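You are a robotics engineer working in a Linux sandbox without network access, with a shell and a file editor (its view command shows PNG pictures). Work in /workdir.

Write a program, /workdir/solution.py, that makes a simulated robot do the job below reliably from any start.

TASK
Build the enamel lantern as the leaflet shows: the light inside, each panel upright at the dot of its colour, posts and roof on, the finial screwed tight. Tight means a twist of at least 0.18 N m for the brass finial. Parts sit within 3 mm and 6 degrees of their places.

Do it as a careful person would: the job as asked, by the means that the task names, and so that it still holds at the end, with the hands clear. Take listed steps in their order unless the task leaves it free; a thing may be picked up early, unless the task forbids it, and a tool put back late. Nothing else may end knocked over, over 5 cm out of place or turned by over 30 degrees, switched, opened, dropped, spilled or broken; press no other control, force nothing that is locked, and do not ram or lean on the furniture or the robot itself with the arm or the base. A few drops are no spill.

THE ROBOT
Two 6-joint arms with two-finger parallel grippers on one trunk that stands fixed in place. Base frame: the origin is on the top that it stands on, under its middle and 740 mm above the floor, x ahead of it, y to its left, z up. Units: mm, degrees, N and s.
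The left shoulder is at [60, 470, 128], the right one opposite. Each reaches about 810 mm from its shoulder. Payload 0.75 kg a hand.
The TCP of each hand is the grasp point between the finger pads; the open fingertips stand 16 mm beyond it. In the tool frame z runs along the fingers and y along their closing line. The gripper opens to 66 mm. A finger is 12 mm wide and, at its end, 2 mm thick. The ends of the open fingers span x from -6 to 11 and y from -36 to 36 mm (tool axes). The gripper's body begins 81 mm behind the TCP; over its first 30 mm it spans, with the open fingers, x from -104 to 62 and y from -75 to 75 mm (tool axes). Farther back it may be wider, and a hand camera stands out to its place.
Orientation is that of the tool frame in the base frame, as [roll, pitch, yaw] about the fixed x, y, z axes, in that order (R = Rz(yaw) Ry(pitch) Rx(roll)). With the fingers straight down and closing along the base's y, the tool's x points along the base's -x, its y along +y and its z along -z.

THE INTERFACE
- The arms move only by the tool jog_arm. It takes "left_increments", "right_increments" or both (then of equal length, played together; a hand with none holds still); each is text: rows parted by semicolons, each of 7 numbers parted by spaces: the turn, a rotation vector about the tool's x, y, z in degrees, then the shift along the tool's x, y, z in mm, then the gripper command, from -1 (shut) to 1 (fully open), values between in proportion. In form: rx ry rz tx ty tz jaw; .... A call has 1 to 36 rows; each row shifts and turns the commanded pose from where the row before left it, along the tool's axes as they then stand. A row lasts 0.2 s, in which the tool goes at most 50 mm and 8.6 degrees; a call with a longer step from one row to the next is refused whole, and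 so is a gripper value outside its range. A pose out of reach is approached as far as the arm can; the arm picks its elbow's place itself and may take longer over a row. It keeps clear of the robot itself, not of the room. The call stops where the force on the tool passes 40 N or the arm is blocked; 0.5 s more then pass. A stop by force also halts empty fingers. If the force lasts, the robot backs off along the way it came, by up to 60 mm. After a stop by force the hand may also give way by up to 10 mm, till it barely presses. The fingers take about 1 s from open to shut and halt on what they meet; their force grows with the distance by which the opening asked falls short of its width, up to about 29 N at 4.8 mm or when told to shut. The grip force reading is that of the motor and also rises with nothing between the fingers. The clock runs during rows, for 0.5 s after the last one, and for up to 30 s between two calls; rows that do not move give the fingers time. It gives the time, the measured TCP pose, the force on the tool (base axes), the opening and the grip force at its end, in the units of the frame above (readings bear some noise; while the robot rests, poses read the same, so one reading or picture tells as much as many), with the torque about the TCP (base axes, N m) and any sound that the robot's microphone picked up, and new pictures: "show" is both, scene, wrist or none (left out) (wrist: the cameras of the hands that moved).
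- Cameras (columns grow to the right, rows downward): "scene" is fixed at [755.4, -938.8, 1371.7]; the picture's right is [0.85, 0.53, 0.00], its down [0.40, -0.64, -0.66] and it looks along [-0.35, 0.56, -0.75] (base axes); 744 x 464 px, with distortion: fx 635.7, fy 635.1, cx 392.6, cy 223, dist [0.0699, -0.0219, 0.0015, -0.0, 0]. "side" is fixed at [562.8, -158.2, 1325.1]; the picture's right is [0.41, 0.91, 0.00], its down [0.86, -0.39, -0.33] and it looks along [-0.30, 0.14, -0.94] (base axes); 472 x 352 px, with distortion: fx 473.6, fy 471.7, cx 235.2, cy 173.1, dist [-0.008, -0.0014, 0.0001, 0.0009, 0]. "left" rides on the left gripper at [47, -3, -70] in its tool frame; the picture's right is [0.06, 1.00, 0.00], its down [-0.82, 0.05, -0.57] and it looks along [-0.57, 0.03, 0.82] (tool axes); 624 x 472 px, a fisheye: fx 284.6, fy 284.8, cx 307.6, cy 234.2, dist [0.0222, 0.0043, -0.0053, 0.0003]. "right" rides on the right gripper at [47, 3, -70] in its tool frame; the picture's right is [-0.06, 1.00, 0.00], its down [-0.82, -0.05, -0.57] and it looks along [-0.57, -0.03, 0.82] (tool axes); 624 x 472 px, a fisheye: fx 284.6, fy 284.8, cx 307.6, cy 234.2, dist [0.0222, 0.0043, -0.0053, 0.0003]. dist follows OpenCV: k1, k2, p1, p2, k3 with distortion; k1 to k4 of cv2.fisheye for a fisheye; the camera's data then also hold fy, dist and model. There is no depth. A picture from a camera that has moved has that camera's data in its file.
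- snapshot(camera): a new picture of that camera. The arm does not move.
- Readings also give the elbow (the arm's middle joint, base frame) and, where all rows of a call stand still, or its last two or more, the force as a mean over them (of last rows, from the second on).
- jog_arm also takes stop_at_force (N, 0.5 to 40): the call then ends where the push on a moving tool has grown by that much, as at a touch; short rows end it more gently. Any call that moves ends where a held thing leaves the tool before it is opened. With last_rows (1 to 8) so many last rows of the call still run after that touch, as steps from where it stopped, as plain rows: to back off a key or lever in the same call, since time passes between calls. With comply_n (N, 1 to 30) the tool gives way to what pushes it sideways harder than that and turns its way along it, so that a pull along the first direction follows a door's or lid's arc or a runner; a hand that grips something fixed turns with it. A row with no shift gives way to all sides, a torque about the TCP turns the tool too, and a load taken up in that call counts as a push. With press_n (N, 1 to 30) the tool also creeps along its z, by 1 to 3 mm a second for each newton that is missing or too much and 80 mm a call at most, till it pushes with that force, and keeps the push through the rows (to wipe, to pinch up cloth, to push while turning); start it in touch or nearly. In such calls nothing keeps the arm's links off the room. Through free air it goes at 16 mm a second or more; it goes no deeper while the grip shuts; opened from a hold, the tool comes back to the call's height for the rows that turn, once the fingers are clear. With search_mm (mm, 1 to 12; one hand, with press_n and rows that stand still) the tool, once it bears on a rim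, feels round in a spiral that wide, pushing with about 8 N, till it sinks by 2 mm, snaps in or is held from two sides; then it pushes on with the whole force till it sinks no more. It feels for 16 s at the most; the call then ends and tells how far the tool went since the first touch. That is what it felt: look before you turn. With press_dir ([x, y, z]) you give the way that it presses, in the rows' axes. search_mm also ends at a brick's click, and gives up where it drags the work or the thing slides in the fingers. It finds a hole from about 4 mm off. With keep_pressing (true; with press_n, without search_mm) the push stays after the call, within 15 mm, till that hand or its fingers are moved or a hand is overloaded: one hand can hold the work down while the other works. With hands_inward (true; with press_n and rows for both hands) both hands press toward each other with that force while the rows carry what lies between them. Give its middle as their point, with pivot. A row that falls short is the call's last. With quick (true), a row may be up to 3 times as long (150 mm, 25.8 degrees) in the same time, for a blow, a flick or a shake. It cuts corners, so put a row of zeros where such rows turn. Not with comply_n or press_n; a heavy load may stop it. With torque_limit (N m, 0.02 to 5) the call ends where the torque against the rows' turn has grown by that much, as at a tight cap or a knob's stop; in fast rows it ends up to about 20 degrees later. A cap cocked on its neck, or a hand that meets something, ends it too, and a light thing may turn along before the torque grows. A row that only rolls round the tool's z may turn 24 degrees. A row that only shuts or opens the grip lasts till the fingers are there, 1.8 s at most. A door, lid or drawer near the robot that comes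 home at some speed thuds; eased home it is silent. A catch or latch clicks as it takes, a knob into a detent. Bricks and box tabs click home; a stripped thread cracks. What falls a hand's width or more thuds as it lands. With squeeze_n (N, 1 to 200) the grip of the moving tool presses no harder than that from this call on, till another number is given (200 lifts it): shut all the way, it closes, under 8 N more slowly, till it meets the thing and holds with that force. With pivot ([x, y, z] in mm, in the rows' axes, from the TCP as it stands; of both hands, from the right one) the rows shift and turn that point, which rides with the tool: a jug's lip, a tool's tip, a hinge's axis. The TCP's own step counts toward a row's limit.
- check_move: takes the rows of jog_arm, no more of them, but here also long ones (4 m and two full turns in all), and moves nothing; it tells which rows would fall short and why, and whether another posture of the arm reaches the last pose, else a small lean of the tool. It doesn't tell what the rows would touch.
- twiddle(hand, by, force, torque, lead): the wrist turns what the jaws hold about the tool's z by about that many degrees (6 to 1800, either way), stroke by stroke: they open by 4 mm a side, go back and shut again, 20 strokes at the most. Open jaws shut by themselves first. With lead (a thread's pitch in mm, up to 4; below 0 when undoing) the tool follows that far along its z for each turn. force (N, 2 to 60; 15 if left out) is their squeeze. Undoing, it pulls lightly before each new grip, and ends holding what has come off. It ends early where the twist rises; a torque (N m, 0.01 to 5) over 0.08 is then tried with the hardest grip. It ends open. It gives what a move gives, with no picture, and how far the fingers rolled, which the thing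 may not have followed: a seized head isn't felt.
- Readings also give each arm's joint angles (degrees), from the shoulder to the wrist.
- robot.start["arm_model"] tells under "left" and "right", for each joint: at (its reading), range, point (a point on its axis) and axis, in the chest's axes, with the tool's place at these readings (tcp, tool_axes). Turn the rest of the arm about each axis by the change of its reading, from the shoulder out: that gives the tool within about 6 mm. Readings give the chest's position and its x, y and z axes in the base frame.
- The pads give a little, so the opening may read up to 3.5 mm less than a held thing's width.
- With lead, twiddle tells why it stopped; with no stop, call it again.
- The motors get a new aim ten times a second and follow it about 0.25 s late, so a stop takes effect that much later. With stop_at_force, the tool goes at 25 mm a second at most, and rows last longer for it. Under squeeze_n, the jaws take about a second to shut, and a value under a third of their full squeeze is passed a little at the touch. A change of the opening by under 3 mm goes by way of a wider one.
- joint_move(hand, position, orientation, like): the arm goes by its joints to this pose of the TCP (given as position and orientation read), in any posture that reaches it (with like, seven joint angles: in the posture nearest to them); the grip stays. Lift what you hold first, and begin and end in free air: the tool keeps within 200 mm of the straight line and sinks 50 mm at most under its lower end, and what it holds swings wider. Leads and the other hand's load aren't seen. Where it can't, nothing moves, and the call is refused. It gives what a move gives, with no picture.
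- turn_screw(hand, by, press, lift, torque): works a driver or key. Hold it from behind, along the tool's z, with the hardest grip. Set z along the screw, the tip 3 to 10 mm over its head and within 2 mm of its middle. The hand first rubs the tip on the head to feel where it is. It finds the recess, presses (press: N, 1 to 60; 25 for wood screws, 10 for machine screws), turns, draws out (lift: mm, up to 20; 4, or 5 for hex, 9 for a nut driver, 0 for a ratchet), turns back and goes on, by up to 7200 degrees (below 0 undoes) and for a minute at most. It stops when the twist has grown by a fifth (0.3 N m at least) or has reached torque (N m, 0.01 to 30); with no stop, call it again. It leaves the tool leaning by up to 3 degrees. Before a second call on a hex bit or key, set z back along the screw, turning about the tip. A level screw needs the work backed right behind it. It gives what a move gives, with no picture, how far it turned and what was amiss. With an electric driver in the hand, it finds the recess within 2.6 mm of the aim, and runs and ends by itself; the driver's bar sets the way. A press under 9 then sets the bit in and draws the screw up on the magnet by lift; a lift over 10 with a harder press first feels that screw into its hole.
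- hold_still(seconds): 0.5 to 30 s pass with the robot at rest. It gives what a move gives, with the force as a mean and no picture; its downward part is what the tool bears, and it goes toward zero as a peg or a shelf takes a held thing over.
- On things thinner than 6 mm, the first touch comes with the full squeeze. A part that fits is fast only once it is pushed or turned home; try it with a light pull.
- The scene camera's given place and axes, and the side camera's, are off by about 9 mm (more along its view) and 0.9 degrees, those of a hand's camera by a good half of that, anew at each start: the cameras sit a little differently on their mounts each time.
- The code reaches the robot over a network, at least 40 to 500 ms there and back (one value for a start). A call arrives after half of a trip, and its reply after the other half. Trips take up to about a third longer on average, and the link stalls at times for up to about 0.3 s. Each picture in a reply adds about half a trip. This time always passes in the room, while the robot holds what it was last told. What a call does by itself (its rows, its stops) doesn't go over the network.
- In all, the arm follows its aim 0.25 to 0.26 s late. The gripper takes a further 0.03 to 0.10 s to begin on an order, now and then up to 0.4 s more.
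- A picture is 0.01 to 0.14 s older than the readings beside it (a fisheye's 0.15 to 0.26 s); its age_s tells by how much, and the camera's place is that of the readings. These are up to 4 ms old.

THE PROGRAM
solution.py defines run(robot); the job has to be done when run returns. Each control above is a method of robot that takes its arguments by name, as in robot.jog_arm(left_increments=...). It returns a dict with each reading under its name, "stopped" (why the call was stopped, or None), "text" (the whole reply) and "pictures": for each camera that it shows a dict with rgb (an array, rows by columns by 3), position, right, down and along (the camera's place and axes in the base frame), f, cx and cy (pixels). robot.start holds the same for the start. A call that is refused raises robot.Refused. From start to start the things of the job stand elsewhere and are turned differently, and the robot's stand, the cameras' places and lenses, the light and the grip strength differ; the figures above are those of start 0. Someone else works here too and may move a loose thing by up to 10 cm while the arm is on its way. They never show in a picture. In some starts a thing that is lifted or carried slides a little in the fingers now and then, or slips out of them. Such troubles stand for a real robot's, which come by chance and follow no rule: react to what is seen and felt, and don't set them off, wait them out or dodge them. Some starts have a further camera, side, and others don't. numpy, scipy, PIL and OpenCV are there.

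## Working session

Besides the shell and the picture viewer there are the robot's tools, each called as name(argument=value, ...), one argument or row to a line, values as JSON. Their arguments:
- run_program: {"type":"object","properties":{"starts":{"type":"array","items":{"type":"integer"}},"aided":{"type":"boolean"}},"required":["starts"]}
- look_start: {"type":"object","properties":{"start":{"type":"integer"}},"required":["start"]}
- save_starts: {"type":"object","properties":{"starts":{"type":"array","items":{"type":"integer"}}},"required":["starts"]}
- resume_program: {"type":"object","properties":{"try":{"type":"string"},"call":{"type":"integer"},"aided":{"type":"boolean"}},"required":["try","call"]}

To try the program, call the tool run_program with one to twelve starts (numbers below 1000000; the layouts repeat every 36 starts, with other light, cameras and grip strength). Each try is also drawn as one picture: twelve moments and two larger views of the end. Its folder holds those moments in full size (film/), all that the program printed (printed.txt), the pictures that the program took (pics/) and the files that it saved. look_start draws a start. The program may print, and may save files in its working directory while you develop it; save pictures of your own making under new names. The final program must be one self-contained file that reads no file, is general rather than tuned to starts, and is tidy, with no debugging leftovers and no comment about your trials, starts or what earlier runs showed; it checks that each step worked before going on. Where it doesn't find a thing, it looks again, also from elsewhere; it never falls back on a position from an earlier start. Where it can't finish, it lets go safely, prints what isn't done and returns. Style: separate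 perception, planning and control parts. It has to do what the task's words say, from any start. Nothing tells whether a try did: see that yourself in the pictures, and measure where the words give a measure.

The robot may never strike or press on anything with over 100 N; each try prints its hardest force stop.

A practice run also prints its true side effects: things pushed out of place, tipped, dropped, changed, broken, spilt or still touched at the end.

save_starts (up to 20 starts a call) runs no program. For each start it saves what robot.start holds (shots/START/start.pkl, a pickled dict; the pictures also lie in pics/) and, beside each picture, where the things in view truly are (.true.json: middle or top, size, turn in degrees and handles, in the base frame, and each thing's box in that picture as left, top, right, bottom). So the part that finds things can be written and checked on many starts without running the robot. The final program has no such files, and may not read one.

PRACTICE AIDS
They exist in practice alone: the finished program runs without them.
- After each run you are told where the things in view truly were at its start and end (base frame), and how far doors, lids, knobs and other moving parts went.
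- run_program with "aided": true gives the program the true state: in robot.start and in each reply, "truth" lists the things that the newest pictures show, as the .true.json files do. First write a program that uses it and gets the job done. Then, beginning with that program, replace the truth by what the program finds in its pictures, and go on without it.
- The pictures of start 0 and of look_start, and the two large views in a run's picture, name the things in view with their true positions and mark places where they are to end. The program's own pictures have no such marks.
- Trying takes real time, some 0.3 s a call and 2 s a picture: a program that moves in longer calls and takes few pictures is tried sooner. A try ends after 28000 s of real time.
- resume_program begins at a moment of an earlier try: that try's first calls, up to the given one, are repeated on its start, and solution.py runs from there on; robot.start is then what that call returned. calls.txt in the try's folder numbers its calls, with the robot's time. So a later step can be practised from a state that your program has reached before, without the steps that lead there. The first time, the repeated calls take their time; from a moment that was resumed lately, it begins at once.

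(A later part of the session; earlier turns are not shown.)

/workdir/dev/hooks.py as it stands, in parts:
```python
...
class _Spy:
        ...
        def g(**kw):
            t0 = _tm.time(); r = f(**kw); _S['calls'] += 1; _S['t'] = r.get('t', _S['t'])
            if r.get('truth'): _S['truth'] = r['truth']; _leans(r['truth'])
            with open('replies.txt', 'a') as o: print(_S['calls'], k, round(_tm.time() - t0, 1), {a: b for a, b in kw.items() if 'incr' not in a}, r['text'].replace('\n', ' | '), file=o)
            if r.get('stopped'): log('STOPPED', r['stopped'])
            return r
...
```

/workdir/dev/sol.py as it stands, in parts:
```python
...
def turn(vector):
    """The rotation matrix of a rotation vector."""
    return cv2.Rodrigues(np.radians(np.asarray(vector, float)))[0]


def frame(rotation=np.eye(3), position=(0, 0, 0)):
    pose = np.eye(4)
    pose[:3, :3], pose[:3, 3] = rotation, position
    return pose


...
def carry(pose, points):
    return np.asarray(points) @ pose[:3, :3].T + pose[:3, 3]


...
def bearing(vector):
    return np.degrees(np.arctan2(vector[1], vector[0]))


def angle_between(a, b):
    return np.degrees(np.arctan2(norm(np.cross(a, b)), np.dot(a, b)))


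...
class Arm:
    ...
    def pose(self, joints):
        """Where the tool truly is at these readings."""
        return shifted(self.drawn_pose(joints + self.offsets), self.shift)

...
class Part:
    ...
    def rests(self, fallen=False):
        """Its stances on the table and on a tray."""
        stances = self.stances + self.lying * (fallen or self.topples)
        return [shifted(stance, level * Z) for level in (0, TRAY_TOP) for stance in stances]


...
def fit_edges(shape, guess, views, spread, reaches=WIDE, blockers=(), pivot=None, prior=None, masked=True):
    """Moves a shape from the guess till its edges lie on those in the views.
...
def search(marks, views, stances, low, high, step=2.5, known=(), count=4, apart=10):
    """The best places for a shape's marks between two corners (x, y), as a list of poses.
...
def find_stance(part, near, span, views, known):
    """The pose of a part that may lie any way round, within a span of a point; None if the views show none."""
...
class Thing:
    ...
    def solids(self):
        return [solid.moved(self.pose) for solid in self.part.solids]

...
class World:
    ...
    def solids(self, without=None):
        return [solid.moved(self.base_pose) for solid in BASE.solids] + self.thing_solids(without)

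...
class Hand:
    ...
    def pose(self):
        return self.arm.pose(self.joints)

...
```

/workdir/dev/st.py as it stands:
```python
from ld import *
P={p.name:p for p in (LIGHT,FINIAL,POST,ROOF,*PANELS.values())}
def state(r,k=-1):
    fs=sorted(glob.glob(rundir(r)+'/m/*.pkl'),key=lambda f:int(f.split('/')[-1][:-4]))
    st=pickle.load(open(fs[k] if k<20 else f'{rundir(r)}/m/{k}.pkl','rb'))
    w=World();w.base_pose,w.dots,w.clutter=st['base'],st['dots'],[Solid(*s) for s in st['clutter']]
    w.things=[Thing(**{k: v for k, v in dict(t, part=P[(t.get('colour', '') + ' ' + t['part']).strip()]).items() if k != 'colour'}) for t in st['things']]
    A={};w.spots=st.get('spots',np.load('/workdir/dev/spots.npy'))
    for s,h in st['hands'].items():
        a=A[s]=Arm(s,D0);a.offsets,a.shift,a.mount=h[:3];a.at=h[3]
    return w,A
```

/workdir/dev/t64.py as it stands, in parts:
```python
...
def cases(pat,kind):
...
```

```bash
cd /workdir/dev; cat > t66.py <<'EOF'
from t64 import *
import sol
def axes(n,low=-0.45):
    k=np.arange(n);z=1-(1-low)*k/n;a=k*137.508
    return [turn(b*Z)@turn(np.degrees(np.arccos(c))*Y) for b,c in zip(a,z)]
def tumble(part,pose,views,known,n=60):
    mid=frame(position=part.middle);at=carry(pose,part.middle)
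    def fit(p,reach): return fit_edges(part,p,views,(12,12,.1,4,4,4),reach,known,p@mid)
    F=[fit(frame(R,at)@inv(mid),(8,6,4,3)) for R in axes(n)]
    F=sorted(F,key=lambda f:-f.support)[:6]
    F=[fit(f.pose,(6,4,3,2,1.5,1.5)) for f in F]
    return sorted(F,key=lambda f:-f.support)
for r,c,w,t,V,T in cases(sys.argv[1],sys.argv[2]):
    part=t.part;known=w.solids(t);near=np.array(T['centre'])+[5,-4,0]
    p=find_stance(part,near,45,V,known)
    d=lambda p:f"{angle_between(p[:3,2],Z):3.0f}/{bearing(p[:3,2]):4.0f} {(carry(p,part.middle)-T['centre']).round().astype(int)}"
    if p is None:
        print(r[9:],c,'none');p=search(part.marks,V,part.rests(fallen=True),near[:2]-45,near[:2]+45,known=known,count=1)[0]
    f=fit_edges(part,p,V,[1]*6,(2,1.5),known);t0=time.time();F=tumble(part,p,V,known)
    o=[g for g in F if angle_between(g.pose[:3,2],F[0].pose[:3,2])>15]
    print(r[9:],c,T['tilt'],'old',d(p),round(f.share,2),round(f.support),'new',d(F[0].pose),round(F[0].share,2),round(F[0].support),len(F)-len(o),'next',round(o[0].support) if o else '-',f'{time.time()-t0:.0f}s')
EOF
python3 t66.py '0[23][91]_*' light > o1.txt & python3 t66.py '03[01]_*' finial > o2.txt; wait; cat o1.txt; echo; cat o2.txt
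```

```text
36 30 18 old  18/ -41 [2 5 2] 0.94 283 new  18/ -41 [2 5 2] 0.94 283 6 next - 2s
39 30 21 old  10/  -1 [-2  2  0] 0.57 141 new  21/  -0 [-2  2  0] 0.9 273 6 next - 2s
39 39 21 old  22/   1 [-2  2  0] 0.93 287 new  21/   1 [-2  2  0] 0.93 286 6 next - 2s
43 30 26 old  27/  -1 [ 1  4 -1] 0.97 286 new  27/  -1 [ 1  4 -1] 0.97 286 6 next - 2s
43 43 90 old  91/   1 [ 1  4 -1] 0.88 228 new  91/   1 [ 1  4 -1] 0.87 228 5 next 158 2s
43 46 90 old  91/   2 [ 1  3 -1] 0.83 238 new  91/   2 [ 1  3 -1] 0.83 238 4 next 174 2s
52 30 90 old  91/ -90 [1 1 1] 0.84 212 new  91/ -90 [1 1 1] 0.84 211 6 next - 2s
52 38 90 old  91/ -91 [1 1 1] 0.81 214 new  91/ -91 [1 1 1] 0.81 214 4 next 125 2s
52 41 90 old  91/ -90 [1 1 1] 0.81 210 new  91/ -91 [1 1 1] 0.8 209 4 next 126 2s
52 49 90 old  92/ -91 [1 1 1] 0.77 205 new  92/ -91 [1 1 1] 0.76 205 4 next 134 2s
52 52 90 old  91/ -91 [1 1 1] 0.8 212 new  91/ -91 [1 1 1] 0.81 211 4 next 131 2s
57 30 0 old   0/ 131 [ 1 -3  0] 0.8 240 new   1/ 129 [ 1 -3  0] 0.79 240 6 next - 2s
58 30 19 old  19/  -1 [-1 -1  0] 0.92 276 new  19/  -1 [-1 -1  0] 0.93 276 6 next - 2s
64 30 90 old  90/-103 [-3 -1  2] 0.7 170 new  91/-103 [-3 -1  2] 0.7 170 4 next 130 2s
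68 30 0 old   0/-166 [4 1 0] 0.76 219 new   1/-175 [4 1 0] 0.76 218 6 next - 2s
71 30 17 old  18/ -92 [ 0 -2  1] 0.93 279 new  17/ -92 [ 0 -2  1] 0.93 279 6 next - 2s
73 30 16 old  16/ -80 [2 2 0] 0.93 263 new  17/ -80 [2 2 0] 0.93 264 6 next - 2s
74 30 0 old   0/-154 [2 0 0] 0.89 259 new   0/ 179 [2 0 0] 0.89 259 6 next - 2s
75 30 21 old  25/-114 [1 1 5] 0.32 82 new  22/   1 [-2  1  0] 0.88 262 6 next - 2s
77 30 26 old  27/ -90 [-2  3  3] 0.74 198 new  27/ -90 [-2  3  3] 0.74 199 6 next - 2s
77 40 0 old  25/-151 [-1  1  3] 0.41 87 new   1/ -96 [-1  3  1] 0.89 235 5 next 119 2s
77 43 0 old  51/ 114 [-3  4  5] 0.38 73 new   3/-177 [-1  3  1] 0.71 191 6 next - 2s
82 30 18 old  20/ -90 [ 4  0 -3] 0.72 181 new  20/ -90 [ 4  0 -3] 0.72 182 6 next - 2s
88 30 90 old  91/ -91 [1 0 0] 0.79 203 new  91/ -91 [1 0 0] 0.79 204 6 next - 2s
91 30 0 old   0/ -89 [0 3 2] 0.9 256 new   1/ 158 [0 2 1] 0.9 255 6 next - 2s
91 40 0 old   0/-170 [1 2 2] 0.64 191 new   2/-175 [0 2 1] 0.71 188 6 next - 2s
91 43 0 old   0/-176 [0 2 2] 0.73 202 new   2/-173 [0 2 2] 0.74 202 6 next - 2s
93 30 0 old   0/ 108 [ 0 -3  0] 0.81 252 new   0/  83 [ 0 -3  0] 0.82 252 6 next - 2s
94 30 19 old  19/   0 [-1 -1 -1] 0.95 268 new  19/   0 [-1 -1 -1] 0.95 268 6 next - 2s

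43 395 90 old  90/  86 [ 0  4 -1] 0.98 181 new  90/  86 [ 0  4 -1] 0.99 182 6 next - 2s
64 295 0 old   0/ 110 [-2 -2 -1] 0.62 128 new   6/ 112 [-2 -2 -1] 0.66 127 6 next - 2s
68 286 90 old  90/  86 [2 1 0] 0.93 115 new  90/  86 [2 1 0] 0.91 114 6 next - 2s
71 234 90 old  90/  51 [ 1 -3  0] 0.93 139 new  90/  51 [ 1 -3  0] 0.93 141 6 next - 2s
73 301 90 old  91/  -1 [ 1  2 -1] 0.9 167 new  91/  -1 [ 1  2 -1] 0.89 168 6 next - 2s
74 255 0 old   0/ -29 [ 1  0 -1] 0.92 185 new   1/ -28 [ 1  0 -1] 0.94 195 6 next - 2s
75 333 112 old 112/  88 [-2  2 -1] 0.98 191 new 112/  88 [-2  2 -1] 0.97 191 4 next 105 2s
77 340 90 old  90/  26 [-3  3  2] 0.83 172 new  90/  26 [-3  3  2] 0.83 169 6 next - 2s
88 393 0 old   0/  -2 [-2  0 -1] 0.89 120 new   5/  -0 [-2  0 -1] 0.88 131 5 next 105 2s
91 332 90 old  92/  99 [-1  2  1] 0.94 163 new  92/  99 [-1  2  0] 0.95 164 6 next - 2s
93 339 0 old   0/-148 [ 1 -3  0] 0.92 197 new   0/-156 [ 1 -3  0] 0.91 197 6 next - 2s
94 232 0 old   0/-119 [-1  0 -2] 0.84 158 new   1/ -42 [ 0  0 -1] 0.93 191 6 next - 2s
```

```bash
cd /workdir; ls; wc -l src/*.py; ls runs | tail -20; ls dev | head -150
```

```text
build.py
dev
pics
runs
shots
solution.py
src
start0
summ.py
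summ2.py
   156 src/10_geometry.py
   124 src/20_robot.py
   122 src/30_kit.py
   265 src/35_parts.py
   519 src/40_perception.py
   399 src/50_planning.py
   165 src/60_control.py
   216 src/70_survey.py
   282 src/80_fitting.py
   176 src/90_job.py
  2424 total
028_start6
029_start36
029_start39
029_start43
029_start52
029_start57
029_start58
030_start43
031_start64
031_start68
031_start71
031_start73
031_start74
031_start75
031_start77
031_start82
031_start88
031_start91
031_start93
031_start94
V.npy
__pycache__
a1.pkl
a2.pkl
crop.py
d16.pkl
e1.py
e2.py
ed.py
edge0.py
fits7.pkl
hooks.py
kin0.py
lay.py
ld.py
lg.sh
lib0.py
lz.py
mount.pkl
mounts7.pkl
mv.py
nv.py
o1.txt
o2.txt
o60.npy
old_job.py
shapes0.py
sheet.py
sm.py
sol.py
spots.npy
src_0
st.py
t1.py
t10.py
t11.py
t12.py
t13.py
t14.py
t15.py
t16.py
t17.py
t18.py
t2.py
t20.py
t21.py
t22.py
t23.py
t24.py
t25.py
t26.py
t27.py
t28.py
t29.py
t3.py
t30.py
t31.py
t32.py
t33.py
t34.py
t35.py
t36.py
t37.py
t38.py
t4.py
t40.py
t41.py
t42.py
t43.py
t44.py
t45.py
t46.py
t47.py
t48.py
t5.py
t50.py
t51.py
t52.py
t53.py
t54.py
t55.py
t56.py
t57.py
t6.py
t60.py
t61.py
t62.py
t63.py
t64.py
t65.py
t66.py
t7.py
t8.py
t9.py
tex_blue.npy
tex_teal.npy
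tex_yellow.npy
tr.py
undefined.py
v0.py
w.sh
x1.py
x2.py
x3.py
x4.py
x5.py
```

```bash
cd /workdir; cat src/00* src/10_geometry.py src/20_robot.py 2>/dev/null
```

```text
"""Builds the enamel lantern with two arms, guided by their hand cameras.

The file has five parts: geometry, models (of the robot and of the kit), perception, planning and
control; the job at the end ties them together.  Units are mm, degrees, N and s.  A pose is a 4 x 4
matrix, and a twist is six numbers: a rotation vector, then a shift.
"""
import itertools
from collections import namedtuple
from dataclasses import dataclass

import cv2
import numpy as np
from numpy.linalg import inv, norm
from scipy.optimize import least_squares, linear_sum_assignment
from scipy.spatial.transform import Rotation


class Trouble(Exception):
    """A step did not work out; the text says what was seen or felt."""


class Stop(Trouble):
    """The robot ended a move early."""


# ----------------------------------------------------------------------------------------------
# Geometry
# ----------------------------------------------------------------------------------------------

X, Y, Z = np.eye(3)


def turn(vector):
    """The rotation matrix of a rotation vector."""
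    return cv2.Rodrigues(np.radians(np.asarray(vector, float)))[0]


def frame(rotation=np.eye(3), position=(0, 0, 0)):
    pose = np.eye(4)
    pose[:3, :3], pose[:3, 3] = rotation, position
    return pose


def motion(six):
    return frame(turn(six[:3]), six[3:])


def motions(sixes):
    poses = np.tile(np.eye(4), (len(sixes), 1, 1))
    poses[:, :3, :3], poses[:, :3, 3] = Rotation.from_rotvec(sixes[:, :3], degrees=True).as_matrix(), sixes[:, 3:]
    return poses


def twist(pose):
    return np.r_[Rotation.from_matrix(pose[:3, :3]).as_rotvec(degrees=True), pose[:3, 3]]


def spun(angle, axis=Z):
    return frame(turn(angle * axis))


def shifted(pose, offset):
    return frame(pose[:3, :3], pose[:3, 3] + offset)


def carry(pose, points):
    return np.asarray(points) @ pose[:3, :3].T + pose[:3, 3]


def carry_each(poses, points):
    return points @ poses[:, :3, :3].transpose(0, 2, 1) + poses[:, None, :3, 3]


def ramp(values, zero, one):
    return np.clip((values - zero) / (one - zero), 0, 1)


def unit(vectors):
    return vectors / (norm(vectors, axis=-1, keepdims=True) + 1e-12)


def heading(angle):
    """Level unit vectors at these angles from the x axis."""
    angle = np.radians(angle)
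    return np.stack([np.cos(angle), np.sin(angle), np.zeros_like(angle)], -1)


def bearing(vector):
    return np.degrees(np.arctan2(vector[1], vector[0]))


def angle_between(a, b):
    return np.degrees(np.arctan2(norm(np.cross(a, b)), np.dot(a, b)))


def wrapped(angle, period=360):
    return (angle + period / 2) % period - period / 2


def levelled(pose):
    """The pose with its z axis set upright by the least turn."""
    axis = pose[:3, 2]
    return frame(turn(unit(np.cross(axis, Z)) * angle_between(axis, Z)) @ pose[:3, :3], pose[:3, 3])


class Solid(namedtuple("Solid", "pose half rounding")):
    """A box about its pose whose upright edges are rounded, so that it can also be a cylinder."""

    @classmethod
    def box(cls, low, high):
        low, high = np.array(low, float), np.array(high, float)
        return cls(frame(position=(low + high) / 2), (high - low) / 2, 0)

    @classmethod
    def cylinder(cls, radius, bottom, top, at=(0, 0)):
        half = np.array([radius, radius, (top - bottom) / 2])
        return cls(frame(position=(at[0], at[1], (top + bottom) / 2)), half, radius)

    def moved(self, pose):
        return Solid(pose @ self.pose, self.half, self.rounding)

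    def local(self, points):
        return (points - self.pose[:3, 3]) @ self.pose[:3, :3]

    def distance(self, points):
        """How far the points lie outside; negative inside."""
        over = abs(self.local(points)) - self.half
        x, y, z = over[..., 0] + self.rounding, over[..., 1] + self.rounding, over[..., 2]
        side = (np.hypot(np.maximum(x, 0), np.maximum(y, 0)) + np.minimum(np.maximum(x, y), 0)
                - self.rounding)
        return np.hypot(np.maximum(side, 0), np.maximum(z, 0)) + np.minimum(np.maximum(side, z), 0)

    def hides(self, eye, points, margin=1.0):
        """Which points lie behind the solid, seen from the eye."""
        start = self.local(eye)
        rays = self.local(points) - start + 1e-9
        half = self.half + margin
        low, high = (-half - start) / rays, (half - start) / rays
        enter = np.maximum(np.minimum(low, high).max(1), 0)
        leave = np.minimum(np.maximum(low, high).min(1), 1 - 3 / norm(rays, axis=1))
        hidden = enter < leave
        if self.rounding:
            nearest = np.clip(-(rays[:, :2] @ start[:2]) / (rays[:, :2] ** 2).sum(1), enter, leave)
            hidden &= norm(start[:2] + nearest[:, None] * rays[:, :2], axis=1) < half[0]
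        return hidden

    def outline(self):
        """Points whose convex hull is the solid."""
        if self.rounding:
            ring = self.rounding * heading(np.arange(0, 360, 30))
            points = np.vstack([ring + self.half[2] * Z, ring - self.half[2] * Z])
        else:
            points = np.array(list(itertools.product((-1, 1), repeat=3))) * self.half
        return carry(self.pose, points)


# ----------------------------------------------------------------------------------------------
# Model of the robot
# ----------------------------------------------------------------------------------------------

UPPER_ARM = np.array([60.0, 0.0, 300.0])
FOREARM = 300.0
WRIST_TO_TCP = 199.5
FULL_OPENING = 66.0
PAD = np.array([4.5, 0.0, 12.0])  # where the fingers bear on a thing, in the tool frame

# The part of the joints' ranges that is used: off their stops, the stretched arm and the straight wrist.
JOINT_LOW = np.array([-120, -80, 30, -115, 20, -168])
JOINT_HIGH = np.array([120, 66, 165, 115, 121, 168])

# One finger's corners in the tool frame; y counts outward from its pad.
FINGER = {"heel": (-23.28, 6.12, -45.05), "far tip": (-0.99, -0.13, 15.87),
          "near tip": (10.1, -0.05, 15.98), "nail": (9.35, 3.6, 12.47), "back": (18.05, 22.96, -31.24),
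          "window 1": (9.99, 6.93, -43.3), "window 2": (6.21, 5.23, -24.27),
          "window 3": (-2.96, 7.63, -55.55), "window 4": (8.02, 7.43, -55.57)}


def tool_rotation(yaw, lean=0.0, roll=0.0):
    """Fingers down, the camera looking toward the yaw; leaning tips the fingers back toward it."""
    return turn(yaw * Z) @ np.diag([-1.0, 1.0, -1.0]) @ turn(lean * Y) @ turn(roll * X)


class Arm:
    """An arm's kinematics, with the errors of its readings and of its camera's mount."""

    def __init__(self, side, start):
        self.side = side
        self.sign = 1 if side == "right" else -1
        self.shoulder = np.array([60.0, -470.0 * self.sign, 128.0])
        self.offsets = np.zeros(6)
        self.shift = np.zeros(3)
        self.rest = self.joints(frame(tool_rotation(60 * self.sign), (300, -430 * self.sign, 260)))
        picture = start["pictures"][side]
        axes = Rotation.from_matrix(np.c_[picture["right"], picture["down"], picture["along"]])
        self.mount = inv(self.read_pose(start)) @ frame(axes.as_matrix(), picture["position"])

    def read_pose(self, reply):
        rotation = Rotation.from_euler("xyz", reply[self.side + "_orientation"], degrees=True)
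        return frame(rotation.as_matrix(), reply[self.side + "_position"])

    def links(self, joints):
        """The upper arm's corner, the elbow, the wrist and the tool's pose, by the drawing."""
        upper = turn(self.sign * joints[0] * Z) @ turn(joints[1] * Y)
        lower = upper @ turn(joints[2] * Y)
        tool = (lower @ turn(self.sign * joints[3] * Z) @ turn(joints[4] * Y)
                @ turn(self.sign * joints[5] * Z))
        elbow = self.shoulder + upper @ UPPER_ARM
        wrist = elbow + FOREARM * lower[:, 2]
        return self.shoulder + UPPER_ARM[2] * upper[:, 2], elbow, wrist, frame(tool, wrist + WRIST_TO_TCP * tool[:, 2])

    def drawn_pose(self, joints):
        return self.links(joints)[-1]

    def drawn_joints(self, pose):
        """The inverse of drawn_pose; beyond reach the arm comes out stretched."""
        wrist = pose[:3, 3] - WRIST_TO_TCP * pose[:3, 2] - self.shoulder
        upper = norm(UPPER_ARM)
        kink = np.arctan2(UPPER_ARM[0], UPPER_ARM[2])
        bend = np.arccos(np.clip((wrist @ wrist - upper ** 2 - FOREARM ** 2) / (2 * upper * FOREARM), -1, 1))
        rise = (np.arctan2(norm(wrist[:2]), wrist[2]) - kink
                - np.arctan2(FOREARM * np.sin(bend), upper + FOREARM * np.cos(bend)))
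        swing, rise, bend = bearing(wrist), np.degrees(rise), np.degrees(bend + kink)
        rest = (turn(swing * Z) @ turn((rise + bend) * Y)).T @ pose[:3, :3]
        return np.array([self.sign * swing, rise, bend, self.sign * bearing(rest[:, 2]),
                         np.degrees(np.arccos(np.clip(rest[2, 2], -1, 1))),
                         self.sign * bearing((-rest[2, 0], rest[2, 1]))])

    def pose(self, joints):
        """Where the tool truly is at these readings."""
        return shifted(self.drawn_pose(joints + self.offsets), self.shift)

    def joints(self, pose, spare=0.0):
        """The readings at which the tool truly has this pose; None where that is out of range."""
        joints = self.drawn_joints(shifted(pose, -self.shift)) - self.offsets
        joints[5] = wrapped(joints[5])
        if np.all(joints >= JOINT_LOW + spare) and np.all(joints <= JOINT_HIGH - spare):
            return joints
        return None

    def stretched_joints(self, pose, spare):
        """The same, with the fingers tipped away from the shoulder as little as it takes to get there."""
        axis = unit(np.cross(pose[:3, 3] - self.shoulder, Z))
        for angle in range(0, 31, 2):
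            joints = self.joints(frame(turn(angle * axis) @ pose[:3, :3], pose[:3, 3]), spare)
            if joints is not None:
                return joints
        return None


def ball_row(a, b, count):
    """Balls (x, y, z, radius) evenly from a to b."""
    return np.linspace(a, b, count)


def finger_balls(opening):
    one = np.vstack([ball_row((0.2, 1.1, 14.8, 1.2), (-21, 10, -45, 4), 14),
                     ball_row((8.9, 1.1, 14.8, 1.2), (15, 10, -45, 4), 14),
                     ball_row((1, 2.5, 11, 1.5), (-14, 19, -32, 4), 8),
                     ball_row((8.2, 2.5, 11, 1.5), (14.5, 19, -32, 4), 8),
                     ball_row((-14, 20, -48, 14), (14, 20, -48, 14), 3),
                     ball_row((-14, 20, -68, 14), (14, 20, -68, 14), 3)]) + [0, opening / 2, 0, 0]
    return np.vstack([one, one * [1, -1, 1, 1]])


BODY_BALLS = np.vstack([
    *(ball_row((x, -66, -87, 10), (x, 66, -87, 10), 11) for x in (-8, 8)),  # the fingers' rail
    ball_row((51, 0, -82, 11), (20, 0, -86, 6), 4),  # the camera
    *(ball_row((-32, y, -95, 10), (-32, y, -125, 10), 3) for y in (-14, 14)),  # the motor
    *(ball_row((-103, y, -103, 9), (-70, y, -121, 11), 4) for y in (-14, 0, 14)),  # the box on its bracket
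    *(ball_row((-112, y, -115, 9), (-45, y, -128, 9), 5) for y in (-14, 14)),
    ball_row((-5, 0, -125, 34), (-5, 0, -WRIST_TO_TCP, 42), 4)]) + [0, 0, 0, 3]

TABLE = Solid.box((-440, -650, -100), (375, 650, 0))
FIXTURES = [Solid.cylinder(24, 0, 900), Solid.cylinder(52, 0, 95),  # the trunk and its foot
            *(Solid.cylinder(70, 0, 190, (60, y)) for y in (-470, 470)),  # the shoulders
            *(Solid.cylinder(112, 0, 22, (60, y)) for y in (-470, 470)),  # their feet
            Solid.box((-440, -230, 0), (-100, 230, 320)),  # the leaflet
            Solid.box((-500, 640, 0), (900, 700, 900)), Solid.box((-500, -900, 0), (-300, 700, 900))]  # walls
```

```bash
cd /workdir; cat src/30_kit.py src/35_parts.py
```

```text
# ----------------------------------------------------------------------------------------------
# Models of the kit
# ----------------------------------------------------------------------------------------------

class Edges(namedtuple("Edges", "points along outward tint")):
    """Samples of a thing's edges.  The mix of red, green and blue in tint falls off outward; the
    shorter the tint, the more any other change of colour counts too."""

    @classmethod
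    def of(cls, points, along, outward, tint):
        return cls(*(np.broadcast_to(np.asarray(a, float), np.shape(points))
                     for a in (points, along, outward, tint)))

    @classmethod
    def line(cls, a, b, outward, tint, count):
        points = np.linspace(a, b, 2 * count + 1)[1::2]
        return cls.of(points, unit(np.subtract(b, a)), outward, tint)

    @classmethod
    def circle(cls, centre, radius, tint, count, outward=1):
        spokes = heading(np.arange(count) * 360 / count)
        return cls.of(np.add(centre, radius * spokes), np.cross(Z, spokes), outward * spokes, tint)

    @classmethod
    def join(cls, pieces):
        return cls(*map(np.vstack, zip(*pieces)))

    def turned(self, rotation):
        return Edges(self.points @ rotation.T, self.along @ rotation.T, self.outward @ rotation.T, self.tint)

    def where(self, keep):
        return Edges(*(a[keep] for a in self))

    def drop(self, changes):
        """How much these changes of colour, one for each sample, look like the edge."""
        return (changes * self.tint).sum(-1) + np.maximum(1 - norm(self.tint, axis=1), 0) * norm(changes, axis=-1)


ANY = (0, 0, 0)
BRIGHT = (0.7, 0.7, 0)
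DARK = (-0.58, -0.58, -0.58)
GOLDEN = (0.6, 0.35, -0.72)
GLOSSY = (0.2, 0.12, -0.24)
RED = (0.45, -0.45, 0)


class Fingers:
    """Both fingers as their own camera sees them."""

    def __init__(self, opening):
        self.corners = {name: np.add(at, opening / 2 * Y) for name, at in FINGER.items()}

    def edges(self, eye):
        one = Edges.join([Edges.line(self.corners[a], self.corners[b], outward, DARK, count)
                          for a, b, outward, count in (("heel", "far tip", -Y, 18),
                                                       ("far tip", "near tip", Z - Y, 5),
                                                       ("nail", "back", X + Y, 18),
                                                       ("window 1", "window 2", -X, 6),
                                                       ("window 3", "window 4", Z, 6))])
        return Edges.join([one, one.turned(np.diag([1, -1, 1]))])

    def outlines(self):
        corners = [self.corners[name] for name in ("heel", "far tip", "near tip", "nail", "back")]
        inner = corners[1][1]
        corners += [(x, inner + y, z) for x, y, z in
                    ((27, 10, -42), (27, 34, -42), (22, 34, -70), (-20, 34, -75), (-26, 7, -75))]
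        one = np.vstack([np.linspace(a, b, 8) for a, b in zip(corners, np.roll(corners, -1, 0))])
        return one, one * [1, -1, 1]


class Base:
    """The base, with its frame on the table and x toward a corner."""
    name = "base"
    PLATE, RAIL_TOP, PIN_TOP, ROD_TOP = 18.0, 29.0, 53.0, 187.0
    SLOT, DOT, PIN = 57.15, 71.74, 66.0
    SIDES = np.arange(30, 390, 60)
    CORNERS = np.arange(0, 360, 60)
    plate = Solid.cylinder(92, 0, 18)
    rod = Solid.cylinder(4, 0, ROD_TOP)

    def __init__(self, with_rod=True):
        self.with_rod, self.middle = with_rod, self.RAIL_TOP * Z
        side = [Edges.circle((self.DOT, 0, self.PLATE), 5.35, ANY, 12),
                Edges.line((79.7, -40, self.PLATE), (79.7, 40, self.PLATE), X, ANY, 12)]
        side += [Edges.line((x, -20, self.RAIL_TOP), (x, 20, self.RAIL_TOP), way * X, BRIGHT, 10)
                 for x, way in ((50.77, -1), (53.56, 1), (60.74, -1), (63.56, 1))]
        corner = [Edges.circle((self.PIN, 0, self.RAIL_TOP), 8.04, BRIGHT, 20),
                  Edges.circle((self.PIN, 0, self.PIN_TOP), 2.15, BRIGHT, 8)]
        sector = Edges.join([Edges.join(side).turned(turn(30 * Z)), *corner])
        self.all_edges = Edges.join([sector.turned(turn(a * Z)) for a in self.CORNERS])
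        self.pins = [Solid.cylinder(3.3, 0, self.PIN_TOP, at) for at in self.PIN * heading(self.CORNERS)]
        self.solids = [self.plate, Solid.cylinder(72, 0, self.RAIL_TOP), self.rod, *self.pins]
        self.marks = [("gleam", 1, self.hexagon((52.2, 62.1), self.RAIL_TOP)),
                      ("gleam", -1, self.hexagon((42, 57.15, 70), self.RAIL_TOP)),
                      ("brass", 0.3, self.hexagon((52.2, 62.1), self.RAIL_TOP)),
                      ("grey", 0.3, self.hexagon((30, 42, 75), self.PLATE))]

    def slot(self, index):
        return spun(self.SIDES[index]) @ frame(position=(self.SLOT, 0, self.PLATE))

    def pin(self, index):
        return spun(self.CORNERS[index]) @ frame(position=(self.PIN, 0, self.RAIL_TOP))

    def dot(self, index):
        return carry(spun(self.SIDES[index]), rings((0, 2.5), (self.PLATE,), 4) + self.DOT * X)

    def hexagon(self, apothems, height):
        return np.array([turn(a * Z) @ (x, y, height) for a in self.SIDES for x in apothems
                         for y in np.linspace(-0.5 * x, 0.5 * x, 5)])

    def edges(self, eye):
        low = self.all_edges.where(~self.rod.hides(eye, self.all_edges.points))
        return Edges.join([low, self.rod_edges(eye)]) if self.with_rod else low

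    def rod_edges(self, eye):
        across = unit(np.cross(Z, eye))
        cap = Edges.circle(self.ROD_TOP * Z, 3.1, ANY, 36)
        return Edges.join([cap.where(cap.outward @ eye < 0),
                           *(Edges.line(3.65 * side + 110 * Z, 3.65 * side + 184 * Z, side, GOLDEN, 18)
                             for side in (across, -across))])


BASE = Base()
TRAY_TOP = 10.0


def rings(radii, heights, count=8):
    return np.array([r * spoke + z * Z for r in radii for z in heights
                     for spoke in heading(np.arange(count) * 360 / count + z)])


def grid(xs, ys, zs):
    return np.array(list(itertools.product(xs, ys, zs)), float)


def grip(height, lean, roll=0, yaw=0):
    """The tool's pose in a part's frame with the pads across its axis at this height."""
    rotation = tool_rotation(yaw, lean, roll)
    return frame(rotation, height * Z - rotation @ PAD)


def grips(height, leans):
    return [grip(height, lean) for lean in leans]


class Part:
    """A loose part.  Its frame lies in the middle of its bottom, with z up as it is to stand.

    Each kind has a width between the fingers, grips to fit it by, balls that stand in for it when
    carried, stances in which it is laid out, and marks: (colour, weight, points) that tell it from
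    its surroundings.  Its entry is the height above its seat at which it starts into the lantern."""
    turns = range(0, 360, 15)  # the turns about z that leave it the same
    run_up, aside = 30.0, 0.0  # how far above its entry and out from it the hand takes aim
    bite = 4.5  # how far past its entry it must be to count as started in
    release, short = -2.0, 4.5  # the height above its seat to which it is led, and how far short it may stop
    slop = (0.3, 0.3, 0.1, 4, 4, 1.5)  # the twist by which it may differ from a stance
    give = (0.5, 8, 0.5, 3, 0.3, 4)  # the twist by which it may shift between the pads
    gape = 14.0  # by how much the fingers open wider than it
    leeway = (3.5, 3, 3)  # how far the hand may be off its grip
    raising_grips = []  # those by which it can be taken lying and set down standing
    table_grips = []  # those by which it can be moved on the table
    stances, lying = [np.eye(4)], []  # how it stands on the table, and how it lies there
    topples = False  # whether it may lie from the start
    holder, picture = None, None

    def __init__(self, solid):
        self.solids, self.middle, self.height = [solid], solid.pose[:3, 3], 2 * solid.half[2]

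    @property
    def opening(self):
        return self.width + self.gape

    def tipped(self, tilt, rise, step):
        """Stances with the axis tilted and the middle that high above the table."""
        return [shifted(spun(yaw) @ spun(tilt, Y), rise * Z) @ frame(position=-self.middle)
                for yaw in range(0, 360, step)]

    def rests(self, fallen=False):
        """Its stances on the table and on a tray."""
        stances = self.stances + self.lying * (fallen or self.topples)
        return [shifted(stance, level * Z) for level in (0, TRAY_TOP) for stance in stances]


class Lathe(Part):
    """A round part.  profile runs up its outside as (radius, height); each of its bands is a
    circle on it as (radius, height, normal, outward, tint), the directions as (radial, axial)."""
    profile, tint, bands = (), ANY, ()

    def __init__(self):
        self.profile = np.array(self.profile, float)
        super().__init__(Solid.cylinder(self.profile[:, 0].max(), 0, self.profile[-1, 1]))
        self.runs = np.diff(self.profile, axis=0)
        self.normals = unit(self.runs[:, ::-1] * [1, -1])

    def edges(self, eye):
        spokes = heading(bearing(eye) + np.arange(0, 360, 9))

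        def facing(normal, radius, height):
            return normal[0] * (spokes @ eye - radius) + normal[1] * (eye[2] - height) > 0

        def circle(radius, height, outward, tint):
            return Edges.of(radius * spokes + height * Z, np.cross(Z, spokes),
                            outward[0] * spokes + outward[1] * Z, tint)

        pieces = []
        for k, (normal, corner) in enumerate(zip(self.normals, self.profile)):
            cosine = (normal @ corner - normal[1] * eye[2]) / (normal[0] * norm(eye[:2]) + 1e-9)
            if abs(cosine) < 1:
                for spoke in heading(bearing(eye) + np.degrees(np.arccos(cosine)) * np.array([-1, 1])):
                    a, b, outward = (r * spoke + z * Z for r, z in (corner, self.profile[k + 1], normal))
                    pieces.append(Edges.line(a, b, outward, self.tint, int(norm(b - a) / 3) + 1))
            before = self.normals[k - 1]
            if k and self.runs[k] @ before < 0:
                folds = facing(normal, *corner) != facing(before, *corner)
                pieces.append(circle(*corner, normal + before, self.tint).where(folds))
        outline = Edges.join(pieces)
        rays = outline.points[:, None] + np.arange(-30, 31, 2)[:, None] * unit(outline.points - eye)[:, None]
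        depth = np.interp(rays[..., 2], *self.profile.T[::-1], 0, 0) - norm(rays[..., :2], axis=2)
        return Edges.join([outline.where(depth.max(1) < 0.6), *(
            circle(radius, height, outward, tint).where(facing(normal, *(0.15 * norm(eye) * np.array(normal)
                                                                        + (radius, height))))
            for radius, height, normal, outward, tint in self.bands)])


class Light(Lathe):
    name, width, tint, topples = "light", 39.0, BRIGHT, True
    entry, gape = Base.ROD_TOP - Base.PLATE, 24.0
    slop = (12, 12, 0.1, 4, 4, 4)
    profile = ((0, 0), (19.6, 0), (19.3, 32), (18, 34.3), (8.8, 37.6), (0, 37.61))
    bands = ((4.5, 37.6, (0, 1), (-1, 0), BRIGHT), (4.5, 0, (0, -1), (-1, 0), BRIGHT),
             (19.6, 8.2, (1, 0), (0, -1), (0.5, 0.3, -0.8)))

    def __init__(self):
        super().__init__()
        self.stances, self.lying = self.stances + self.tipped(26, 20, 60), self.tipped(90, 19.6, 30)
        around = np.vstack([rings((27,), (0, 19, 36)), rings((14,), (-8, 45))])
        self.marks = [("cream", 0.7, rings((16,), (14, 22, 31))), ("cream", -0.6, around),
                      ("pale", 0.7, rings((17,), (2, 18, 31))), ("pale", -0.6, around)]
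        self.balls = np.array([[0, 0, 19, 24.0]])
        self.grips = self.table_grips = grips(25, (50, 55, 45, 0, -45, 90, -90))
        self.raising_grips = grips(25, (50, -45))


class Finial(Lathe):
    name, width, tint, topples = "finial", 26.5, GLOSSY, True
    THREAD_START, PITCH = 182.4, 1.25
    entry, bite, run_up = Base.ROD_TOP - THREAD_START, 2.8, 20.0
    gape, give, leeway = 20.0, (0.2, 0.5, 0.2, 2, 0.3, 3), (1.8, 2.5, 1.7)
    slop = (12, 12, 0.1, 4, 4, 4)
    profile = ((0, 0), (11.2, 0), (11.2, 3), (13.25, 6.3), (13.25, 16), (11, 19.3), (6.2, 22.5), (8.4, 28.4),
               (5.2, 34.6), (1.4, 38.5), (0, 39))

    def __init__(self):
        super().__init__()
        self.stances, self.lying = self.stances + self.tipped(111, 12, 30), self.tipped(90, 13.25, 30)
        self.marks = [("brass", 1, np.vstack([rings((10,), (3, 10, 16)), rings((4,), (27, 32), 6)])),
                      ("brass", -0.8, np.vstack([rings((18,), (3, 16)), rings((13,), (25, 35)), rings((8,), (-6,))]))]
        self.balls = np.array([[0, 0, 11, 15.0], [0, 0, 30, 9]])
        self.grips = [frame(tool_rotation(0), (2.5, 0, 20))]
        self.raising_grips = grips(12, (42, -45, -52, -58))
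        self.table_grips = grips(12, (0, 25)) + self.raising_grips + grips(12, (90, -90, 110, -110, 125, -125))


class Post(Lathe):
    name, width, tint = "post", 16.0, RED
    entry, aside, release = Base.PIN_TOP - Base.RAIL_TOP, 14.0, 12.0
    holder = Solid.cylinder(4, -10, 24)
    give = (0.25, 0.4, 0.2, 1, 0.2, 4)
    profile = ((0, 0), (7.9, 0), (7.9, 104), (6.9, 105), (0, 105))
    bands = ((7.9, 5, (1, 0), (0, -1), (0, 1, 0)), (7.9, 14, (1, 0), (0, 1), (0, 1, 0)))

    def __init__(self):
        super().__init__()
        self.lying = self.tipped(90, 7.9, 10)
        self.marks = [("red", 1, rings((5,), (20, 45, 70, 90, 102), 4)),
                      ("red", -0.7, rings((13,), (20, 60, 100, 112), 6))]
        self.balls = ball_row((0, 0, 8, 8), (0, 0, 97, 8), 10)
        self.grips = grips(97, (-25, -35, -15, -45, 0))
        self.raising_grips = grips(97, (-45, -55, 45))
        self.table_grips = self.grips + self.raising_grips + [
            grip(height, lean) for height in (52, 75, 30) for lean in (90, -90)]


class Panel(Part):
    """A panel, with x through its faces.  Its picture is painted from ellipses on a ground colour,
    each as (across, up, half width, half height, colour); tint tells the ground from the frame."""
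    width, turns = 46.0, (0, 180)
    entry, release = Base.RAIL_TOP - Base.PLATE, 1.0
    slop = (0.2, 1, 5, 4, 4, 1.5)
    holder = Solid.box((-10, -22, -10), (10, 22, 15))
    FACE = grid([3.15], np.r_[-21.6, np.linspace(-18, 18, 13), 21.6], np.linspace(3.5, 111.5, 28))

    def __init__(self, name="panel", tint=ANY, ground=None, ellipses=()):
        super().__init__(Solid.box((-3, -23, 0), (3, 23, 114)))
        self.name, self.tint = name, tint
        self.stances, self.lying = [spun(yaw) for yaw in range(0, 180, 10)], self.tipped(90, 3, 10)
        self.enamel = grid([0], np.linspace(-17, 17, 9), np.linspace(22, 104, 18))
        self.marks = [("enamel", 0.7, grid([0], (-18, -6, 6, 18), (25, 50, 75, 100))),
                      ("brass", 1, np.vstack([grid([0], range(-20, 21, 5), [113]),
                                              grid([0], (-22, 22), (30, 60, 85, 105))])),
                      ("enamel", -0.8, np.vstack([grid([0], (-29, 29), (30, 60, 90, 110)),
                                                  grid((-10, 10), (-15, 0, 15), (115, 125))]))]
        self.balls = np.c_[grid([0], (-20, -7, 7, 20), np.linspace(3, 111, 9)), np.full(36, 3.5)]
        self.raising_grips = [shifted(grip(105, lean), np.sign(lean) * 4.2 * X) for lean in (45, -45, -55)]
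        self.grips = grips(102, (0, 8, -10)) + grips(105, (0, 8, -10, 15, 40, -20, -30)) + self.raising_grips
        self.table_grips = self.grips + [shifted(grip(57, 90), 2.2 * X)]
        if ground:
            _, across, up = self.FACE.T
            paint = np.tile(np.array(ground, float), (len(up), 1))
            for y, z, wide, high, colour in ellipses:
                paint += ramp(np.hypot((across - y) / wide, (up - z) / high), 1.12, 0.88)[:, None] * (colour - paint)
            paint[(abs(across) > 20.2) | (abs(up - 58.1) > 51.1)] = 100, 78, 38
            self.picture = paint.reshape(15, 28, 3)

    def edges(self, eye):
        """At a grazing angle the brass frame mirrors its background, so only the enamel's edge counts."""
        half, axes = np.array([2.9, 23, 57]), np.eye(3)
        slant = abs(eye[0]) / norm(eye - self.middle)
        front = {(k, way): way * (eye - self.middle)[k] > half[k] for k in range(3) for way in (-1, 1)}
        pieces = []
        for (i, a), (j, b) in itertools.combinations(front, 2):
            rim, top = front[i, a] != front[j, b], (j, b) == (2, 1)
            if i != j and (rim and (top or slant > 0.22 or front[1, -1] or front[1, 1]) or top and front[i, a]):
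                outward, along = a * axes[i] + b * axes[j], axes[3 - i - j] * half
                at = self.middle + outward * half
                pieces.append(Edges.line(at - along, at + along, outward, GLOSSY if rim else ANY,
                                         int(norm(along) / 4) + 7))
        if slant > 0.06:
            face, side, end = [3.15 * np.sign(eye[0]), 0, 58.1], 20.2 * Y, 51.1 * Z
            pieces += [Edges.line(face + out - along, face + out + along, out, self.tint, int(norm(along) / 3) + 6)
                       for out, along in [(side, end), (-side, end), (-end, side), (end, side)][:3 + (slant > 0.22)]]
        return Edges.join(pieces)


class Roof(Part):
    """The roof, with x toward a corner."""
    name, width, turns = "roof", 34.0, range(0, 360, 60)
    SEAT = 127.7
    entry, gape, give = 53.0, 24.0, (1.5, 6, 5, 3, 0.5, 4)
    slop = (1, 1, 4, 4, 4, 1.5)
    RIB = np.array([(90, 0, 12.8), (72, 0, 14.5), (54, 0, 18.8), (36, 0, 24.6), (22, 0, 31.7)])
    hub = Solid.cylinder(17, 20, 46)

    def __init__(self):
        super().__init__(Solid.cylinder(90, 0, 16))
        self.solids += [Solid.cylinder(55, 0, 24), self.hub]
        self.height = 46.0
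        self.stances = [spun(yaw) for yaw in range(0, 60, 4)]
        ribs = np.vstack([self.RIB @ turn(a * Z).T for a in self.turns])
        faces = np.vstack([self.RIB * [0.8, 1, 1] @ turn((a + 30) * Z).T for a in self.turns])
        self.marks = [("teal", 1, faces), ("brass", 0.6, ribs), ("brass", 0.3, rings((11,), (46,))),
                      ("teal", -0.5, 88 * heading(Base.SIDES) + 10 * Z)]
        self.balls = np.c_[np.vstack([rings((84,), (8,), 24), rings((50,), (12,), 8)]), np.full(32, 8.0)]
        self.grips = self.table_grips = [grip(41, lean, yaw=yaw) for lean in (0, 15, -15, 30, -30) for yaw in (30, 0)]

    def edges(self, eye):
        pieces = []
        for angle in self.turns:
            rib = self.RIB @ turn(angle * Z).T
            for a, b in zip(rib, rib[1:]):
                side = unit(np.cross(b - a, eye - a))
                if unit(eye - a) @ unit(np.cross(heading(angle + 90), b - a)) > 0.15:
                    pieces += [Edges.line(a + 1.3 * way, b + 1.3 * way, way, GOLDEN, 4) for way in (side, -side)]
            if eye[2] > 0.4 * norm(eye):
                pieces.append(Edges.line((81.2, -40, 10), (81.2, 40, 10), X, ANY, 12).turned(turn((angle + 30) * Z)))
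        top = [Edges.circle(46 * Z, 17, ANY, 30), Edges.circle(46 * Z, 4.65, BRIGHT, 12, -1)]
        if not pieces:
            return Edges.join(top)
        low = Edges.join(pieces)
        return Edges.join([low.where(~self.hub.hides(eye, low.points)), *top])


LIGHT, FINIAL, POST, ROOF, ANY_PANEL = Light(), Finial(), Post(), Roof(), Panel()
PINK, IVORY, NAVY, OCHRE = (143, 86, 78), (160, 142, 112), (43, 36, 52), (150, 120, 70)
PANELS = {
    "yellow": Panel("yellow panel", ANY, (146, 116, 25), [
        (0, 91.5, 12, 12, PINK), (0, 62, 8.8, 8.8, IVORY), (0, 33, 12, 12, PINK),
        (0, 91.5, 4.5, 4.5, OCHRE), (0, 62, 3.8, 3.8, OCHRE), (0, 33, 4.5, 4.5, OCHRE)]),
    "blue": Panel("blue panel", (-0.5, -0.35, 0.75), (20, 21, 66), [
        (0, 99.5, 6.4, 6.4, (112, 20, 12)), (-10.5, 55, 8, 7, IVORY), (11, 52, 8.5, 8.5, IVORY),
        (-0.5, 56, 3.5, 14, IVORY)]),
    "teal": Panel("teal panel", (-0.78, 0.15, 0.55), (26, 65, 64), [
        (-4, 93.5, 11.5, 9, NAVY), (8.5, 87, 6.5, 9, NAVY), (0.7, 63, 13, 8, (45, 60, 30)),
        (-4, 35, 11.5, 9, NAVY), (8.5, 28.5, 6.5, 9, NAVY)]),
}
```

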